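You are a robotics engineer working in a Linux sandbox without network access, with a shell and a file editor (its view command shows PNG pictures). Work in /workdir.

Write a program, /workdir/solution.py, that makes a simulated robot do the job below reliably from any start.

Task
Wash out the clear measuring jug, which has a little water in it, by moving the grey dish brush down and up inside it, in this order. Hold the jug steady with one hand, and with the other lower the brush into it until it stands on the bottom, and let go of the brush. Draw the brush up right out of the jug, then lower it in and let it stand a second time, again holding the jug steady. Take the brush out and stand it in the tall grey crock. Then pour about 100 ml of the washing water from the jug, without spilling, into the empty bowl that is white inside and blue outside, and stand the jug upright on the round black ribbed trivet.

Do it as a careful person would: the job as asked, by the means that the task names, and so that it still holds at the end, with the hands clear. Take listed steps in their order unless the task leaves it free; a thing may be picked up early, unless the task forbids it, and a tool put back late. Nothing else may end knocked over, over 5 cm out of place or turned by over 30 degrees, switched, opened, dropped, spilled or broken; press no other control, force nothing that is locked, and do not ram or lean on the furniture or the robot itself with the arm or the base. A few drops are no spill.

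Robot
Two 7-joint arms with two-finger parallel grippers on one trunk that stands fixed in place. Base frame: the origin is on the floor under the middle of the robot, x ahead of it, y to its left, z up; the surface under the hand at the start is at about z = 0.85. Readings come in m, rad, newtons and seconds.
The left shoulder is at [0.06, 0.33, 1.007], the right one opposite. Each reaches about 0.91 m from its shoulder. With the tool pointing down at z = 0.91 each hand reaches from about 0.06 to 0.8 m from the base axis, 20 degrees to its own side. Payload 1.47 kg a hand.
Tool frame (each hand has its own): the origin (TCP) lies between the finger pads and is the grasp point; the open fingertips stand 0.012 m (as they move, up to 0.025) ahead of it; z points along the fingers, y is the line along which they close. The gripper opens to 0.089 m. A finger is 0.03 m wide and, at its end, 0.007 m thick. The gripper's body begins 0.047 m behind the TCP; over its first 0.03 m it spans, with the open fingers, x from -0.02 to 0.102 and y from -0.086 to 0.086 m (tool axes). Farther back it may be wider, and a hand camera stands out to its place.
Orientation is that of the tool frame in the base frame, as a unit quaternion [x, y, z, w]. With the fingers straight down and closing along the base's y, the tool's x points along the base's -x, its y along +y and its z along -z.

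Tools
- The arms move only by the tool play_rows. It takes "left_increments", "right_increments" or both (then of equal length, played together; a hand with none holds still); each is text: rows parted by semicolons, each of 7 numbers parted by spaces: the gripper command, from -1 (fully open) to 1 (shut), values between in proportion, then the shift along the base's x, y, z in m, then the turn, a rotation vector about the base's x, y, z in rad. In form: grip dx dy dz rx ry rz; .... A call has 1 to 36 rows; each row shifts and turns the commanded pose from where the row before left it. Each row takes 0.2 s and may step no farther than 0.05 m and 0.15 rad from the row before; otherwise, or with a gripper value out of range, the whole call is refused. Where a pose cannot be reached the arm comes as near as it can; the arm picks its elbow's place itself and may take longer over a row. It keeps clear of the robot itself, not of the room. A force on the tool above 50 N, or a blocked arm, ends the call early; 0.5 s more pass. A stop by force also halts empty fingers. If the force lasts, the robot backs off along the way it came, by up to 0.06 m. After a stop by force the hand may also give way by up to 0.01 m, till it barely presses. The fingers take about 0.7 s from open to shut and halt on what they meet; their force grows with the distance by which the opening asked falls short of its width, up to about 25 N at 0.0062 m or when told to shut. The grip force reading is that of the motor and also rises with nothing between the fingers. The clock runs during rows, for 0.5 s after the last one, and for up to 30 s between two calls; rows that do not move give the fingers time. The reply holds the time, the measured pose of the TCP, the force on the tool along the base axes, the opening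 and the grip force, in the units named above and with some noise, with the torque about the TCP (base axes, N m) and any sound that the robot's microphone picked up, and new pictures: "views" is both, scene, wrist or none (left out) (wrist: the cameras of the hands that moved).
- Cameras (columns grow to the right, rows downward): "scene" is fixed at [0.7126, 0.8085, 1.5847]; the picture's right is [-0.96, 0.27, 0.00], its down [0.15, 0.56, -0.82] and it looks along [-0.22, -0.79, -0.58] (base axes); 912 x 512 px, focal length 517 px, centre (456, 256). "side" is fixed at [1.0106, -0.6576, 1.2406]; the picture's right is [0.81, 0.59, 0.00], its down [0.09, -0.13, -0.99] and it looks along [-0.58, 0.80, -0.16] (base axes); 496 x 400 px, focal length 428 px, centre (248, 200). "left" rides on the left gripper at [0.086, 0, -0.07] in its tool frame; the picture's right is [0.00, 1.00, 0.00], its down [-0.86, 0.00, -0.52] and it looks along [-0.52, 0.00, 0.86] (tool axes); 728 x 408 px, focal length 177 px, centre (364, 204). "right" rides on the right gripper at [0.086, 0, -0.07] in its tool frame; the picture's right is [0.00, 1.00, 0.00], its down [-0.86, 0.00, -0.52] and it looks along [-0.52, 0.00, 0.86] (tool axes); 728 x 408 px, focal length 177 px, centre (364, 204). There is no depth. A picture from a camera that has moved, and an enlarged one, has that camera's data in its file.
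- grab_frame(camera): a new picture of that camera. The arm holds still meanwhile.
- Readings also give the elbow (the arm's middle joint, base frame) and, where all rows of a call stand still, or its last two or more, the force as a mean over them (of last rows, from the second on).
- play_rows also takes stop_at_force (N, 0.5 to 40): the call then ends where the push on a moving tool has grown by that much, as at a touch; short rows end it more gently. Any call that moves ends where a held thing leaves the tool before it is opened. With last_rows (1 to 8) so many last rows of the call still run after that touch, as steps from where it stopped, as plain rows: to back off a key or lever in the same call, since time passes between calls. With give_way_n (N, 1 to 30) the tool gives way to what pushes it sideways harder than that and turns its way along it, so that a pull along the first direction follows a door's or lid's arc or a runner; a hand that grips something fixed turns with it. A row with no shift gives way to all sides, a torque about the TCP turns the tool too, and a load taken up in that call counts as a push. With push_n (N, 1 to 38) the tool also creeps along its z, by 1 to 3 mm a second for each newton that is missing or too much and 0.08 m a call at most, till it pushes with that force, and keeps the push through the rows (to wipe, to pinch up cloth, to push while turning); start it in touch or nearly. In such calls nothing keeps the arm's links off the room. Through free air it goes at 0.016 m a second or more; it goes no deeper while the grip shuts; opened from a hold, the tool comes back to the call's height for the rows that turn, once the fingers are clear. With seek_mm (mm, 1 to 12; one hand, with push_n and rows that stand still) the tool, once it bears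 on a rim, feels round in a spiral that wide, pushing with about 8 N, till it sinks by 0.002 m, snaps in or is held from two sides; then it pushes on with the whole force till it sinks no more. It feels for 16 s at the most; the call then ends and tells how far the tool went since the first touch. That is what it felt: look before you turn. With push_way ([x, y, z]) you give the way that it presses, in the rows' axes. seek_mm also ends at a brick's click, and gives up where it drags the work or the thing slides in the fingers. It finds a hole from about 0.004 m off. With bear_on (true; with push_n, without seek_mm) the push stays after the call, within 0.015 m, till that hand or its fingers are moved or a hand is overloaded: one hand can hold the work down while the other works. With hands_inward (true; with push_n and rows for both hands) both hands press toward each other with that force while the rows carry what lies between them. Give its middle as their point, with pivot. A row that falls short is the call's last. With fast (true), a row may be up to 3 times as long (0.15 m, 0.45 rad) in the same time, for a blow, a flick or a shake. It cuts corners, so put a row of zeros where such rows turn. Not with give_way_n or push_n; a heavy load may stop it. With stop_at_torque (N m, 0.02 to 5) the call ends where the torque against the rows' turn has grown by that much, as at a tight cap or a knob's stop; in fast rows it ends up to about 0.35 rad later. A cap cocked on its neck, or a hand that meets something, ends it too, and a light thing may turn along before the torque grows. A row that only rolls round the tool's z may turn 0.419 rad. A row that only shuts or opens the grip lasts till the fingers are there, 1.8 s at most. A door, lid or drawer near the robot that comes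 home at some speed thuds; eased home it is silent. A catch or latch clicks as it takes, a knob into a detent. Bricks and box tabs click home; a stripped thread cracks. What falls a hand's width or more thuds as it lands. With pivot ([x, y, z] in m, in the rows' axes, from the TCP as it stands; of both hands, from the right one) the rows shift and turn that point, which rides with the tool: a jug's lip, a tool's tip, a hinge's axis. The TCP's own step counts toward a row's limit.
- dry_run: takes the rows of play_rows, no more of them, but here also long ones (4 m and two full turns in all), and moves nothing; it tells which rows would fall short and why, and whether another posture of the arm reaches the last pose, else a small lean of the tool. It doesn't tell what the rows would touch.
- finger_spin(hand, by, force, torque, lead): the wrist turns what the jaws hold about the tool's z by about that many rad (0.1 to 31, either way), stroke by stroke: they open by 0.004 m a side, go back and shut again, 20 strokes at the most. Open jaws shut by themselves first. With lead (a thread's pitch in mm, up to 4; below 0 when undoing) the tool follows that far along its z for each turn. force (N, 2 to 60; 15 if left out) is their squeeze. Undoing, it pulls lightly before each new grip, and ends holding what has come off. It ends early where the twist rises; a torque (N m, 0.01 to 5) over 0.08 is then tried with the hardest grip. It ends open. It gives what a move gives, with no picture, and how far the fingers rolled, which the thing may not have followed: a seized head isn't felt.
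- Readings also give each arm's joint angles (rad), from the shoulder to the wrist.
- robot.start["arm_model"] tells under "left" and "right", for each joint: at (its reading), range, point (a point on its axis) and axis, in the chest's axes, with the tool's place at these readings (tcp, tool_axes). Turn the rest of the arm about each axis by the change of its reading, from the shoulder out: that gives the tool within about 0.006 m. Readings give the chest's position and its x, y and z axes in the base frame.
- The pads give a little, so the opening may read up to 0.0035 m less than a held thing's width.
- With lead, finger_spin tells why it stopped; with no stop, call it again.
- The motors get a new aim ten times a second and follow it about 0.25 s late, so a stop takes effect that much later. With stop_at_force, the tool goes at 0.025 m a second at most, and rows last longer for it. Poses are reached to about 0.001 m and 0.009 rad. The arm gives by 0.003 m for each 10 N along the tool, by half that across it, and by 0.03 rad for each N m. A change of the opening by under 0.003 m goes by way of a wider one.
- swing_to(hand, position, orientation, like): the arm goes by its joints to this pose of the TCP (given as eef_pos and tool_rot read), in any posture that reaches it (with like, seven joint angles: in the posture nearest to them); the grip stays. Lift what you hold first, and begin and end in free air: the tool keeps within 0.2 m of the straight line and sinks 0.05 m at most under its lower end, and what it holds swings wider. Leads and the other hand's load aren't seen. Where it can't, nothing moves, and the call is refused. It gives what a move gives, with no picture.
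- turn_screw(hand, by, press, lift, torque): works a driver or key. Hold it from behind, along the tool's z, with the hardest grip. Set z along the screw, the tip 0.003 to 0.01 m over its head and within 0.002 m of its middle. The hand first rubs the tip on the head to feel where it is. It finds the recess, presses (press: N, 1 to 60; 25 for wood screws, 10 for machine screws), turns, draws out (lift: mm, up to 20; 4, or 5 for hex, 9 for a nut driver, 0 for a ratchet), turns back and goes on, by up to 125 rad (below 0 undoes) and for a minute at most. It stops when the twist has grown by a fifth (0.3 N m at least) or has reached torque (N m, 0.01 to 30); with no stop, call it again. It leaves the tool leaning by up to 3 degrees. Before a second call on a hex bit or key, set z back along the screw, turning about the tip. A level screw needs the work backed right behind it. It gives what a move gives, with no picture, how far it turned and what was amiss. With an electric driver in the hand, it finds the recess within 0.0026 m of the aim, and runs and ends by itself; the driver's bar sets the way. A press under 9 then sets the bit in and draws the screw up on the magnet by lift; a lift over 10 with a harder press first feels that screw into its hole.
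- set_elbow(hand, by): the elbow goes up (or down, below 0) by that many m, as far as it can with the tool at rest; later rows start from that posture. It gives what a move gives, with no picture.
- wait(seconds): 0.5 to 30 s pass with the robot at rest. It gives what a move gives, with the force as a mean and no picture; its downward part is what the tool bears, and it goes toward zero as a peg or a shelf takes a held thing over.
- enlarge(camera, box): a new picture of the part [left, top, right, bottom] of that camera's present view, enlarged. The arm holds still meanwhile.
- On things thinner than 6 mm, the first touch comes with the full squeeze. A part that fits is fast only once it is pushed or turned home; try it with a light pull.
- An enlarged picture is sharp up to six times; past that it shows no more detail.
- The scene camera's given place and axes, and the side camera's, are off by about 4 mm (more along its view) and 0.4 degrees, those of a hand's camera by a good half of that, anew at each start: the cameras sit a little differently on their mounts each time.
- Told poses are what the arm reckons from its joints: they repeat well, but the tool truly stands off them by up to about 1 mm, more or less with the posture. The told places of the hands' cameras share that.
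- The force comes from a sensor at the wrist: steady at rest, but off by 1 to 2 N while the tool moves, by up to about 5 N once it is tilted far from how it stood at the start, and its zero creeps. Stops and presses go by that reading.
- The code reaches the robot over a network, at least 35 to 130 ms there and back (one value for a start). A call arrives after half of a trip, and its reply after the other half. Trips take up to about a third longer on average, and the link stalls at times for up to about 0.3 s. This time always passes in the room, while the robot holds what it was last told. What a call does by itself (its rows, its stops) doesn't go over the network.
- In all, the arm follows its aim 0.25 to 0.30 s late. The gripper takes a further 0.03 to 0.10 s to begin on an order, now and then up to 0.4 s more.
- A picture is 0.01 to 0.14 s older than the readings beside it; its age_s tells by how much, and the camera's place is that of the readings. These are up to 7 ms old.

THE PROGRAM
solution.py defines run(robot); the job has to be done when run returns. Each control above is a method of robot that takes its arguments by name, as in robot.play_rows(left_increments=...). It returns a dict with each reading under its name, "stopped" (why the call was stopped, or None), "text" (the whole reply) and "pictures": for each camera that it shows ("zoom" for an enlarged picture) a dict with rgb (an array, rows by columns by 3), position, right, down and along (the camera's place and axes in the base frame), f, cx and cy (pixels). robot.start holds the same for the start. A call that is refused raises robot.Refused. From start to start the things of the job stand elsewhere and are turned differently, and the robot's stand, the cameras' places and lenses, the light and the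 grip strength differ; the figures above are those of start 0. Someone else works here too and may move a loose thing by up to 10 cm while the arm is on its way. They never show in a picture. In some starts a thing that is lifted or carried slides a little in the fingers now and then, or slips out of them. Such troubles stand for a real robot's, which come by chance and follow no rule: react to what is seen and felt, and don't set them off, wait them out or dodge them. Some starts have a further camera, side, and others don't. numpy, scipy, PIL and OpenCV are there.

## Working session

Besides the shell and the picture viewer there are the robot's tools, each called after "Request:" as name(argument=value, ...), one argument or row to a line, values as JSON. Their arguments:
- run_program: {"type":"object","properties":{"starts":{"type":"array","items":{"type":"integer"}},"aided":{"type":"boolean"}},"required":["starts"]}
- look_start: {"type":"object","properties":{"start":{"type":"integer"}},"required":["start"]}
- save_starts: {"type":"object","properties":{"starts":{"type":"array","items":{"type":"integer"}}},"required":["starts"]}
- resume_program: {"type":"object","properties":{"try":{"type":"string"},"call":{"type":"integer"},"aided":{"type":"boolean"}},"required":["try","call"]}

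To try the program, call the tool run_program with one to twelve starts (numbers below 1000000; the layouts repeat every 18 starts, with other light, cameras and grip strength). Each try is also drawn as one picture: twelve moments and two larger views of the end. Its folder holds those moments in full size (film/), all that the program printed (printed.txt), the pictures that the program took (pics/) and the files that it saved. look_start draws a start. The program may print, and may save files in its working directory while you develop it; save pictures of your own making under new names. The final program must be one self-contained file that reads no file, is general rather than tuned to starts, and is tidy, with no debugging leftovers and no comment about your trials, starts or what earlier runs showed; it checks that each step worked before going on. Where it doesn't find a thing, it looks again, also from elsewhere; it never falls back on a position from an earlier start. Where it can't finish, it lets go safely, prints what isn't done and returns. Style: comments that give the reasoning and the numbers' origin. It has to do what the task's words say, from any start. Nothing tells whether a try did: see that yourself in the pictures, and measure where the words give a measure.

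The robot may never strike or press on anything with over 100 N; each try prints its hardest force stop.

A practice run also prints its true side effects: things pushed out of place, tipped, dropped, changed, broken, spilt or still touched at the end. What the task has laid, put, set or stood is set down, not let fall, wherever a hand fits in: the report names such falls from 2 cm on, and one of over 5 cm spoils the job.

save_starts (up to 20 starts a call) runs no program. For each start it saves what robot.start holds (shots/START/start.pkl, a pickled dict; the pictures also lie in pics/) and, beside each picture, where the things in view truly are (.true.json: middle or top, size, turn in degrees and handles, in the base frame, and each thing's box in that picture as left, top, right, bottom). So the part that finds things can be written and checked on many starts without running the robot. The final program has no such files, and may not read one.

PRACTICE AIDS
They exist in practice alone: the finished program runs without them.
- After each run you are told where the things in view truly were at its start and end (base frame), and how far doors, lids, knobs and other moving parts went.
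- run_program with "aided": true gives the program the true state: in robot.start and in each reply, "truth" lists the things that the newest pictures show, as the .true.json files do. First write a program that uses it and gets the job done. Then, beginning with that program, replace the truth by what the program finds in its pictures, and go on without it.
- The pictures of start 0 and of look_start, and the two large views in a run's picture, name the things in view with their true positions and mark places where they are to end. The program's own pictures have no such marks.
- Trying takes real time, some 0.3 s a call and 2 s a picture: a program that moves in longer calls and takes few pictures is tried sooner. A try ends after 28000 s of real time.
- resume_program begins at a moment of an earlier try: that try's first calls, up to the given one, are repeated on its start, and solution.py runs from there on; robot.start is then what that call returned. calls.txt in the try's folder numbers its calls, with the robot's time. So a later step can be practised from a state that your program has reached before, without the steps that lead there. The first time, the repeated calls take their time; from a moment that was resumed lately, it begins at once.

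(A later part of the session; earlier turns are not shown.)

```bash
cd /workdir; ls; ls src dev; cat src/0_head.py src/1_things.py
```

```text
dev
pics
runs
shots
solution.py
src
start0
view
dev:
aid.py
base.py
e1.py
e2.py
e3.py
e4.py
fake.py
fitik.py
kin.py
ov.py
v1.py
vis.py

src:
0_head.py
1_things.py
2_arm.py
3_hand.py
4_eyes.py
"""Wash the measuring jug with the dish brush, pour 100 ml off and stand the jug on the trivet.

The things are found by matching their outlines to the edges in the pictures, and are looked at
again from close by before each grasp and each placing. Every move is chosen from many
candidates by playing it through on a model of the arms. Lengths are in m, angles in rad, and a
pose is a 4 x 4 matrix in the base frame.
"""
import itertools

import cv2
import numpy as np
from scipy.spatial.transform import Rotation

X, Y, Z = np.eye(3)
DEG = np.pi / 180
TABLE = 0.85


class Trouble(Exception):
    """A step did not work; the message says what is amiss."""


# ---------------------------------------------------------------------------------------------
# Poses
# ---------------------------------------------------------------------------------------------

def norm(v):
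    return np.linalg.norm(v, axis=-1)


def unit(v):
    return v / (norm(v)[..., None] + 1e-12)


def heading(angle):
    return np.stack([np.cos(angle), np.sin(angle), 0 * angle], -1)


def bearing(v):
    return np.arctan2(v[1], v[0])


def wrap(angle):
    return (angle + np.pi) % (2 * np.pi) - np.pi


def shift(v):
    v = np.asarray(v, float)
    pose = np.tile(np.eye(4), v.shape[:-1] + (1, 1))
    pose[..., :3, 3] = v
    return pose


def turn(rotation_vector):
    pose = shift(np.zeros_like(rotation_vector))
    pose[..., :3, :3] = Rotation.from_rotvec(rotation_vector).as_matrix()
    return pose


def standing(xy, yaw=0.0, z=TABLE):
    return shift([xy[0], xy[1], z]) @ turn(Z * yaw)


def tool_pose(position, along, closing):
    pose = shift(position)
    pose[:3, :3] = np.column_stack([np.cross(closing, along), closing, along])
    return pose


def place(pose):
    return pose[..., :3, 3]


def inverse(pose):
    return np.linalg.inv(pose)


def carry(pose, points):
    """Points (n, 3) given in the frame of one pose or of many, in the base frame."""
    return points @ pose[..., :3, :3].swapaxes(-1, -2) + pose[..., None, :3, 3]


def difference(a, b):
    """The shift and the rotation vector, in base axes, that lead from pose a to pose b."""
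    rotation = b[..., :3, :3] @ a[..., :3, :3].swapaxes(-1, -2)
    return place(b) - place(a), Rotation.from_matrix(rotation).as_rotvec()


def between(a, b, stride, swing):
    """Poses on the straight way from a (left out) to b, at most stride m and swing rad apart."""
    move, rotation = difference(a, b)
    count = int(np.ceil(max(norm(move).max() / stride, norm(rotation).max() / swing, 1)))
    poses = []
    for part in np.arange(1, count + 1) / count:
        pose = turn(rotation * part) @ a
        pose[..., :3, 3] = place(a) + move * part
        poses.append(pose)
    return poses


def circle(radius, z, count):
    return heading(np.arange(count) * 2 * np.pi / count) * radius + Z * z


# ---------------------------------------------------------------------------------------------
# The things' shapes, measured on enlarged pictures. A thing's frame has its origin on the
# counter under its middle and z up; x points to the jug's handle and to the brush's head.
# ---------------------------------------------------------------------------------------------

JUG_HEIGHT, JUG_RIM, JUG_FOOT = 0.145, 0.060, 0.0495
JUG_LIP = np.array([-0.072, 0, JUG_HEIGHT])
HANDLE_REACH = 0.095
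CROCK_HEIGHT, CROCK_RIM = 0.160, 0.060
BOWL_HEIGHT, BOWL_RIM = 0.068, 0.074
TRIVET_HEIGHT, TRIVET_RIM = 0.018, 0.089

# The hollows that the brush stands in: height and inner radius of the floor, then of the rim.
HOLLOWS = {"jug": (0.003, 0.047, JUG_HEIGHT, 0.0575), "crock": (0.008, 0.052, CROCK_HEIGHT, 0.054)}

# Upright cylinders that hold each standing thing: x in its frame, radius, height.
COLUMNS = {
    "jug": [(0, JUG_RIM, JUG_HEIGHT), (-0.055, 0.017, JUG_HEIGHT), (0.07, 0.013, 0.137),
            (0.088, 0.013, 0.137)],
    "crock": [(0, CROCK_RIM, CROCK_HEIGHT)],
    "bowl": [(0, BOWL_RIM, BOWL_HEIGHT)],
    "trivet": [(0, TRIVET_RIM, TRIVET_HEIGHT)]}

# Sections of the brush's handle: x, height of the middle, half width, half thickness.
BRUSH_SECTIONS = np.array([
    (-0.115, 0.0065, 0.0108, 0.0065), (-0.09, 0.008, 0.0118, 0.0075), (-0.06, 0.011, 0.012, 0.008),
    (-0.03, 0.016, 0.011, 0.0075), (0, 0.023, 0.009, 0.006), (0.03, 0.029, 0.008, 0.005),
    (0.06, 0.032, 0.009, 0.005), (0.08, 0.0315, 0.01, 0.005)])
BRUSH_HEAD = shift([0.096, 0, 0.028]) @ turn(Y * -14 * DEG)
HEAD_RADIUS = 0.021
BRUSH_HOLE = np.array([-0.117, 0, 0.011])
# The crock hides all but the last 0.075 m of the handle; a 0.03 m finger fits in the middle.
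BRUSH_GRIP = -0.092


def brush_section(x):
    return [np.interp(x, BRUSH_SECTIONS[:, 0], BRUSH_SECTIONS[:, k]) for k in (1, 2, 3)]


def brush_spine(x):
    return np.stack([x, 0 * x, brush_section(x)[0]], -1)


def brush_skin():
    """Points on the surface of the head with its bristles, and of the handle."""
    head = carry(BRUSH_HEAD, np.vstack([circle(HEAD_RADIUS, 0.005, 16), circle(0.025, -0.023, 16)]))
    rings = []
    for x in np.arange(-0.12, 0.08, 0.003):
        z, width, thickness = brush_section(x)
        rings.append(circle(1, 0, 12)[:, [2, 0, 1]] * [0, width, thickness] + [x, 0, z])
    return head, np.vstack(rings)


HEAD_SKIN, HANDLE_SKIN = brush_skin()

# Balls (x, y, z, radius) round the things that are carried.
LOAD_BALLS = {
    "brush": np.vstack([np.c_[brush_spine(np.arange(-0.113, 0.08, 0.022)), np.full(9, 0.014)],
                        [0.098, 0, 0.018, 0.03]]),
    "jug": np.vstack([np.c_[circle(r - 0.012, z, 10), np.full(10, 0.015)]
                      for r, z in ((JUG_FOOT, 0.012), (0.055, 0.072), (JUG_RIM, 0.133))]
                     + [[*JUG_LIP, 0.003], [HANDLE_REACH, 0, 0.037, 0.012]])}

# The brush as it hangs: the middle of the head at the origin, the grip straight above it, and
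# its back towards +x.
HEAD_MIDDLE = HEAD_SKIN.mean(0)
HANGING = inverse(tool_pose(HEAD_MIDDLE, unit(brush_spine(np.array(BRUSH_GRIP)) - HEAD_MIDDLE), Y))


def leaning_brush(hollow, roll):
    """The brush at rest in a hollow, leaning towards +x with its back rolled away from that side:
    the head on the floor and at the far wall, the handle at the near rim, each with 2 mm of air,
    so that it has nowhere to fall when it is let go."""
    floor, low_radius, top, top_radius = HOLLOWS[hollow]

    def room(points):
        radius = np.interp(points[:, 2], [floor, top], [low_radius, top_radius]) - 0.002
        return np.sqrt(np.maximum(radius ** 2 - points[:, 1] ** 2, 0))

    for lean in np.arange(45, 0, -0.5) * DEG:
        pose = turn(Y * lean) @ turn(Z * roll) @ HANGING
        pose[2, 3] += floor + 0.002 - carry(pose, HEAD_SKIN)[:, 2].min()
        head = carry(pose, HEAD_SKIN)
        pose[0, 3] -= (head[:, 0] + room(head)).min()
        handle = carry(pose, HANDLE_SKIN)
        if (room(handle) > handle[:, 0])[handle[:, 2] < top].all():
            break
    return pose


def brush_grasp(slant, depth):
    """The tool in the brush's frame, slanted towards the head, with the handle's middle that far
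    ahead of the TCP. The camera is on the tail's side, from where it sees the head."""
    along = X * np.sin(slant) - Z * np.cos(slant)
    return tool_pose(brush_spine(np.array(BRUSH_GRIP)) - along * depth, along, Y)


def handle_grasp(pitch, side=1):
    """The tool in the jug's frame, pointing at the jug and down by pitch, with the pads on the
    edges of the handle. With side 1 the camera is on top and looks into the jug."""
    along = -X * np.cos(pitch) - Z * np.sin(pitch)
    # A steep hand has to take the handle higher up, or its body would sit on the bend.
    steep = np.clip((pitch - 45 * DEG) / (45 * DEG), 0, 1)
    middle = np.array([HANDLE_REACH - 0.003 * steep, 0, 0.1 + 0.015 * steep])
    return tool_pose(middle - along * 0.006, along, Y * side)


def rim_grasp(where, lean, side):
    """The tool in the jug's frame, pinching the wall from above and leaning along the rim."""
    along = Y * np.sin(lean) - Z * np.cos(lean)
    taper = np.arctan2(JUG_RIM - JUG_FOOT, JUG_HEIGHT)
    return (turn(Z * where) @ shift([JUG_RIM - 0.002, 0, JUG_HEIGHT]) @ turn(Y * taper)
            @ tool_pose(-Z * 0.009 - along * 0.008, along, X * side))


def backed(pose, distance):
    return pose @ shift(-Z * distance)
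```

```bash
cd /workdir; cat src/2_arm.py src/3_hand.py
```

```text
# ---------------------------------------------------------------------------------------------
# Model of an arm
# ---------------------------------------------------------------------------------------------

FULL_GAP = 0.089

# Balls that cover the links as the pictures show them: the number of the joint that carries
# the ball, its place from the shoulder with all joints at zero (arm straight up), its radius.
LINK_BALLS = np.array([
    (1, 0, 0, -0.18, 0.065), (1, 0, 0, -0.09, 0.065), (1, 0, 0, 0, 0.068),
    (2, 0, 0.065, 0, 0.06), (2, 0, 0.05, 0.09, 0.06), (2, 0, 0, 0.16, 0.06),
    (3, 0.02, 0, 0.23, 0.06), (3, 0.052, 0, 0.293, 0.06),
    (4, 0.052, 0.07, 0.293, 0.058), (4, 0, 0.045, 0.35, 0.058), (4, -0.025, 0, 0.41, 0.055),
    (5, -0.025, 0, 0.49, 0.055), (5, -0.025, -0.04, 0.56, 0.05), (5, -0.025, -0.055, 0.63, 0.048),
    (6, -0.025, 0, 0.636, 0.05), (6, -0.101, 0, 0.63, 0.052), (6, -0.101, 0, 0.68, 0.047),
    (7, -0.101, 0, 0.725, 0.052)])


def fingertip(gap):
    """How far the fingertips stand ahead of the TCP: they swing on links of 0.055 m, from the
    0.012 m given for the open hand to 0.025 m."""
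    return np.sqrt(0.055 ** 2 - (gap / 2 - 0.009) ** 2) - 0.030


def hand_balls(gap):
    """Balls (x, y, z, radius) in the tool frame round the gripper at this opening."""
    tip, half = fingertip(gap), gap / 2
    balls = [(0.086, 0, -0.072, 0.022), (0.055, 0, -0.1, 0.018), (-0.04, 0, -0.095, 0.03)]
    for side in (-1, 1):
        balls += [(0, side * 0.018, -0.12, 0.042), (0, side * 0.022, -0.08, 0.036),
                  (0, side * (half + 0.022), tip - 0.064, 0.022),
                  (0, side * (half + 0.006), tip - 0.032, 0.016)]
        balls += [(x, side * (half + 0.003), tip - 0.008, 0.009) for x in (-0.008, 0.008)]
    return np.array(balls)


class Arm:
    """Kinematics from robot.start["arm_model"], for many postures at once."""

    def __init__(self, model, chest):
        self.low, self.high = np.array(model["range"]).T
        # The arm is stretched at 0.4 rad of the elbow; the controller does not bend it further.
        self.low[3] = 0.55
        self.points = np.array(model["point"]) + chest
        self.axes = unit(np.array(model["axis"]))
        self.tool = shift(np.array(model["tcp"]) + chest)
        self.tool[:3, :3] = Rotation.from_matrix(np.array(model["tool_axes"]).T).as_matrix()
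        _, self.tool, self.points, self.axes = self.links(-np.array(model["at"]))
        self.shoulder = self.points[0]

    def links(self, q):
        """How each link has moved from its zero, the tool's pose, the joints' places and axes."""
        moved, frames = np.eye(4), []
        for angle, point, axis in zip(np.moveaxis(q, -1, 0), self.points, self.axes):
            twist = np.zeros((4, 4))
            twist[:3, :3] = np.cross(np.eye(3), axis)
            twist[:3, 3] = np.cross(point, axis)
            angle = np.asarray(angle)[..., None, None]
            moved = moved @ (np.eye(4) + np.sin(angle) * twist
                             + (1 - np.cos(angle)) * (twist @ twist))
            frames.append(moved)
        frames = np.stack(frames, -3)
        points = np.einsum("...kij,kj->...ki", frames[..., :3, :3], self.points) + place(frames)
        axes = np.einsum("...kij,kj->...ki", frames[..., :3, :3], self.axes)
        return frames, moved @ self.tool, points, axes

    def step(self, q, goal, damping=1e-5):
        """The least change of the joints that leads to the goal, which is how the robot itself
        follows rows, and the distance that was left."""
        _, tool, points, axes = self.links(q)
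        r = goal[..., :3, :3] @ tool[..., :3, :3].swapaxes(-1, -2)
        sine = (r[..., [2, 0, 1], [1, 2, 0]] - r[..., [1, 2, 0], [2, 0, 1]]) / 2
        angle = np.arctan2(norm(sine), (np.einsum("...ii", r) - 1) / 2)
        error = np.concatenate([place(goal) - place(tool), unit(sine) * angle[..., None]], -1)
        rates = np.concatenate([np.cross(axes, place(tool)[..., None, :] - points), axes], -1)
        square = rates.swapaxes(-1, -2) @ rates + damping * np.eye(6)
        return (rates @ np.linalg.solve(square, error[..., None]))[..., 0], norm(error)

    def solve(self, q, goal):
        """Postures that reach the goals from the guesses q, and which of them are usable."""
        for damping in np.geomspace(0.05, 1e-5, 18):
            change, error = self.step(q, goal, damping)
            q = q + change / np.maximum(1, norm(change))[..., None]
        middle = (self.low + self.high) / 2
        q = middle + wrap(q - middle)
        return q, (error < 0.002) & (self.slack(q) > 0)

    def slack(self, q):
        """How far the joint nearest to its end stands from it."""
        return np.minimum(q - self.low, self.high - q).min(-1)

    def link_balls(self, q):
        """The middles of the links' balls, and the tool's pose."""
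        frames, tool, _, _ = self.links(q)
        frames = frames[..., LINK_BALLS[:, 0].astype(int) - 1, :, :]
        at_zero = LINK_BALLS[:, 1:4] + self.shoulder
        return np.einsum("...kij,kj->...ki", frames[..., :3, :3], at_zero) + place(frames), tool


# ---------------------------------------------------------------------------------------------
# Planning and moving
# ---------------------------------------------------------------------------------------------

# The longest shift and turn of a row (the robot allows 0.05 m and 0.15 rad).
BRISK, STEADY, GENTLE = (0.04, 0.13), (0.028, 0.09), (0.01, 0.05)
HAND_BALLS = len(hand_balls(0))
IS_FINGER = hand_balls(0)[:, 3] < 0.017


def distances(a, b):
    """Between each of the points a (..., n, 3) and each of the points b (..., m, 3)."""
    square = ((a * a).sum(-1)[..., None] + (b * b).sum(-1)[..., None, :]
              - 2 * a @ b.swapaxes(-1, -2))
    return np.sqrt(np.maximum(square, 0))


class Hand:
    """One arm with its gripper: its readings, the choice of its moves, and the moves."""

    def __init__(self, robot, name, readings, things):
        self.robot, self.name, self.readings, self.things = robot, name, readings, things
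        self.arm = Arm(readings["arm_model"][name], np.array(readings["chest position"]))
        self.other = None
        self.command = -1.0
        self.load = None        # the name of the thing that is carried
        self.hold = np.eye(4)   # its pose in the tool frame
        self.random = np.random.default_rng(0)

    @property
    def pose(self):
        pose = shift(self.readings[self.name + "_eef_pos"])
        pose[:3, :3] = Rotation.from_quat(self.readings[self.name + "_tool_rot"]).as_matrix()
        return pose

    @property
    def q(self):
        return np.array(self.readings[self.name + "_joint angles"])

    @property
    def gap(self):
        return self.readings[self.name + "_finger_gap"]

    def balls(self, with_load=True):
        """Balls (x, y, z, radius) round the whole arm as it stands."""
        local = self.tool_balls(self.gap, with_load)
        return np.vstack([np.c_[self.arm.link_balls(self.q)[0], LINK_BALLS[:, 4]],
                          np.c_[carry(self.pose, local[:, :3]), local[:, 3]]])

    def tool_balls(self, gap, with_load):
        balls = hand_balls(gap)
        if self.load and with_load:
            load = LOAD_BALLS[self.load]
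            balls = np.vstack([balls, np.c_[carry(self.hold, load[:, :3]), load[:, 3]]])
        return balls

    def spare(self, middles, radii, near=(), touching=None):
        """The room that balls have beyond their safety margin; below 0 they are too close. The
        things named in near get no margin, and the balls marked as touching may meet them."""
        x, y, z = np.moveaxis(middles, -1, 0)
        # Things that are no part of the job are not searched for. Those among the job's things
        # are low (dishes, cutlery, a tray); tall ones (tins, cartons) stand behind them.
        back = max(pose[0, 3] for pose in self.things.values()) + 0.13 if self.things else 0
        gaps = {"counter": z - TABLE - (0 if "counter" in near else 0.06),
                "back": np.maximum(back - x, z - TABLE - 0.22),
                "pole": np.hypot(x + 0.1, y) - 0.06}
        for name, pose in self.things.items():
            if name in (self.load, self.other.load):
                continue
            if name == "brush":
                balls = LOAD_BALLS[name]
                gaps[name] = (distances(middles, carry(pose, balls[:, :3])) - balls[:, 3]).min(-1)
                continue
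            gaps[name] = np.inf
            for offset, radius, height in COLUMNS[name]:
                foot = carry(pose, X[None] * offset)[0]
                out, up = np.hypot(x - foot[0], y - foot[1]) - radius, z - foot[2] - height
                gap = np.where((out > 0) & (up > 0), np.hypot(out, up), np.maximum(out, up))
                gaps[name] = np.minimum(gaps[name], gap)
        other = self.other.balls()
        gaps["other arm"] = (distances(middles, other[:, :3]) - other[:, 3]).min(-1)
        least = np.inf
        for name, gap in gaps.items():
            if name in near:
                # Room towards what the hand works on is scarce by nature: it counts fourfold.
                gap = np.where(touching, np.inf, 4 * (gap - radii))
            else:
                gap = gap - radii - 0.012
            least = np.minimum(least, gap.min(-1))
        return least

    def tool_spare(self, tool, gap, with_load, near=()):
        balls = self.tool_balls(gap, with_load)
        touching = np.r_[IS_FINGER, np.ones(len(balls) - HAND_BALLS, bool)]
        return self.spare(carry(tool, balls[:, :3]), balls[:, 3], near, touching)

    def arm_spare(self, q, with_load):
        """The same for the links, and for the wrist, hand and load towards their own arm."""
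        middles, tool = self.arm.link_balls(q)
        radii = LINK_BALLS[:, 4]
        balls = self.tool_balls(FULL_GAP, with_load)
        balls = balls[balls[:, 3] > 0.01]
        ends = np.concatenate([middles[..., 13:, :], carry(tool, balls[:, :3])], -2)
        gaps = (distances(ends, middles[..., :12, :]) - radii[:12]
                - np.r_[radii[13:], balls[:, 3]][:, None])
        own = np.minimum(gaps[..., :7].min((-1, -2)), 3 * gaps[..., 5:, 7:].min((-1, -2)))
        return np.minimum(own, self.spare(middles[..., 5:, :], radii[5:] + 0.01))

    def choose(self, ways, costs, gaps, near=(), carried=99, start=None):
        """The best of several ways (lists of tool poses, joined by straight lines), as its index
        and the posture to begin it in. gaps gives the opening on the way to each pose; the load
        is carried up to the pose of that number. With start, only that posture is tried."""
        ways, costs = np.array(ways), np.array(costs, float)
        alive, spare = np.arange(len(ways)), np.full(len(ways), np.inf)
        for k, gap in enumerate(gaps):
            alive = alive[self.tool_spare(ways[alive, k], gap, k <= carried, near) > 0] \
                if k or start is None else alive
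        if not len(alive):
            return None
        path = [(0, ways[alive, 0])] if start is None else []
        for k in range(1, len(gaps)):
            path += [(k, p) for p in between(ways[alive, k - 1], ways[alive, k], 0.03, 0.12)]
        spare = np.min([self.tool_spare(p, gaps[k], k <= carried, near) for k, p in path], 0)
        which = np.flatnonzero(spare > 0)
        if start is None:
            which = np.repeat(which, int(np.clip(2400 // max(len(which), 1), 10, 120)))
            q, usable = self.arm.solve(self.guesses(len(which)), ways[alive[which], 0])
            q, which = q[usable], which[usable]
        else:
            q = np.tile(start, (len(which), 1))
        first, spare = q, spare[which]
        slack, effort = np.full(len(q), np.inf), np.zeros(len(q))
        for k, poses in path:
            if not len(q):
                return None
            change = self.arm.step(q, poses[which])[0]
            rest, error = self.arm.step(q + change, poses[which])
            q = q + change + rest
            effort = effort + norm(change) ** 2
            slack = np.minimum(slack, self.arm.slack(q))
            spare = np.minimum(spare, self.arm_spare(q, k <= carried))
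            # A big change of the joints for one small step marks a singular posture.
            good = (spare > 0) & (slack > 0.04) & (error < 0.03) & (norm(change) < 0.6)
            q, first, which, spare, slack, effort = (
                a[good] for a in (q, first, which, spare, slack, effort))
        if not len(q):
            return None
        total = (costs[alive[which]] + 2 * np.exp(-spare / 0.015) + 2 * np.exp(-slack / 0.2)
                 + 0.3 * effort + 0.12 * norm(first - self.q))
        best = np.argmin(total)
        return alive[which[best]], first[best], total[best]

    def guesses(self, count):
        """Postures to solve from: some like the present one, the others with the elbow up."""
        q = self.random.uniform([-2, -1.3, -1.3, 0.9, -2.5, -0.5, -3],
                                [2, 0.7, 1.3, 2.4, 2.5, 2.4, 3], (count, 7))
        q[::4] = self.q + self.random.normal(0, 0.3, q[::4].shape)
        return q

    def route(self, goal):
        """Postures between which the arm can go straight by its joints, ending with the goal."""
        start = self.q

        def spare(q):
            tool = self.arm.links(q)[1]
            room = np.minimum(self.tool_spare(tool, self.gap, True), self.arm_spare(q, True))
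            if self.load == "jug":
                room = np.where((tool @ self.hold)[..., 2, 2] > np.cos(15 * DEG), room, -1)
            return room

        def clear(a, b, count):
            q = a[:, None] + (b - a)[:, None] * np.linspace(0, 1, count)[:, None]
            # The way keeps 0.02 m more than the margin, except close to ends that have less.
            need = np.minimum(0.02, np.minimum(ends[0] + 0.05 * norm(q - start),
                                               ends[1] + 0.05 * norm(q - goal)))
            return (spare(q) > need).all(1)

        ends = spare(np.array([start, goal])) - 0.004
        if clear(start[None], goal[None], 60)[0]:
            return [goal]
        for spread, parts in itertools.product((0.3, 0.6, 1.0, 1.5), ([0.5], [0.1, 0.9])):
            vias = (start + (goal - start) * np.array(parts)[:, None]
                    + self.random.normal(0, spread, (250, len(parts), 7)))
            vias = np.clip(vias, self.arm.low + 0.15, self.arm.high - 0.15)
            routes = np.concatenate([np.tile(start, (250, 1, 1)), vias,
                                     np.tile(goal, (250, 1, 1))], 1)
            routes = routes[np.argsort(norm(np.diff(routes, axis=1)).sum(1))]
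            for count, keep in ((8, 250), (50, 20)):
                routes = routes[:keep]
                for k in range(len(parts) + 1):
                    routes = routes[clear(routes[:, k], routes[:, k + 1], count)]
            if len(routes):
                return list(routes[0, 1:])
        raise Trouble(f"there is no free way for the {self.name} arm")

    def travel(self, goal):
        """Go to a posture through free air."""
        todo = self.route(goal)
        while todo:
            tools = self.arm.links(np.linspace(self.q, todo[0], 15))[1]
            line = np.linspace(place(tools[0]), place(tools[-1]), 15)
            # swing_to takes the straight way by the joints only while the tool keeps within
            # 0.2 m of the straight line and sinks less than 0.05 m: longer ways are halved.
            if (norm(place(tools) - line).max() > 0.14
                    or tools[:, 2, 3].min() < line[:, 2].min() - 0.03):
                todo.insert(0, (self.q + todo[0]) / 2)
                continue
            q = todo.pop(0)
            self.note(self.robot.swing_to(
                hand=self.name, position=place(tools[-1]).tolist(), like=q.tolist(),
                orientation=Rotation.from_matrix(tools[-1, :3, :3]).as_quat().tolist()))
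            if np.abs(self.q - q).max() > 0.3:
                raise Trouble(f"the {self.name} arm did not take the posture asked for")

    def note(self, reply):
        self.readings.update(reply)
        if reply["stopped"]:
            raise Trouble(reply["stopped"])
        return reply

    def play(self, rows, **options):
        for k in range(0, len(rows), 36):
            text = "; ".join(" ".join(f"{value:.5f}" for value in (self.command, *row))
                             for row in rows[k:k + 36])
            self.note(self.robot.play_rows(**{self.name + "_increments": text}, **options))

    def move(self, *legs, **options):
        """Go in straight lines; each leg is a pose and a pace."""
        poses = [self.pose]
        for goal, pace in legs:
            poses += between(poses[-1], goal, *pace)
        self.play([np.concatenate(difference(a, b)) for a, b in zip(poses, poses[1:])], **options)
        move, rotation = difference(self.pose, poses[-1])
        if norm(move) > 0.008 or norm(rotation) > 0.05:
            raise Trouble(f"the {self.name} hand fell short of its goal")

    def set_gap(self, gap):
        self.command = 1 - 2 * gap / FULL_GAP
        self.play(np.zeros((2, 6)))
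```

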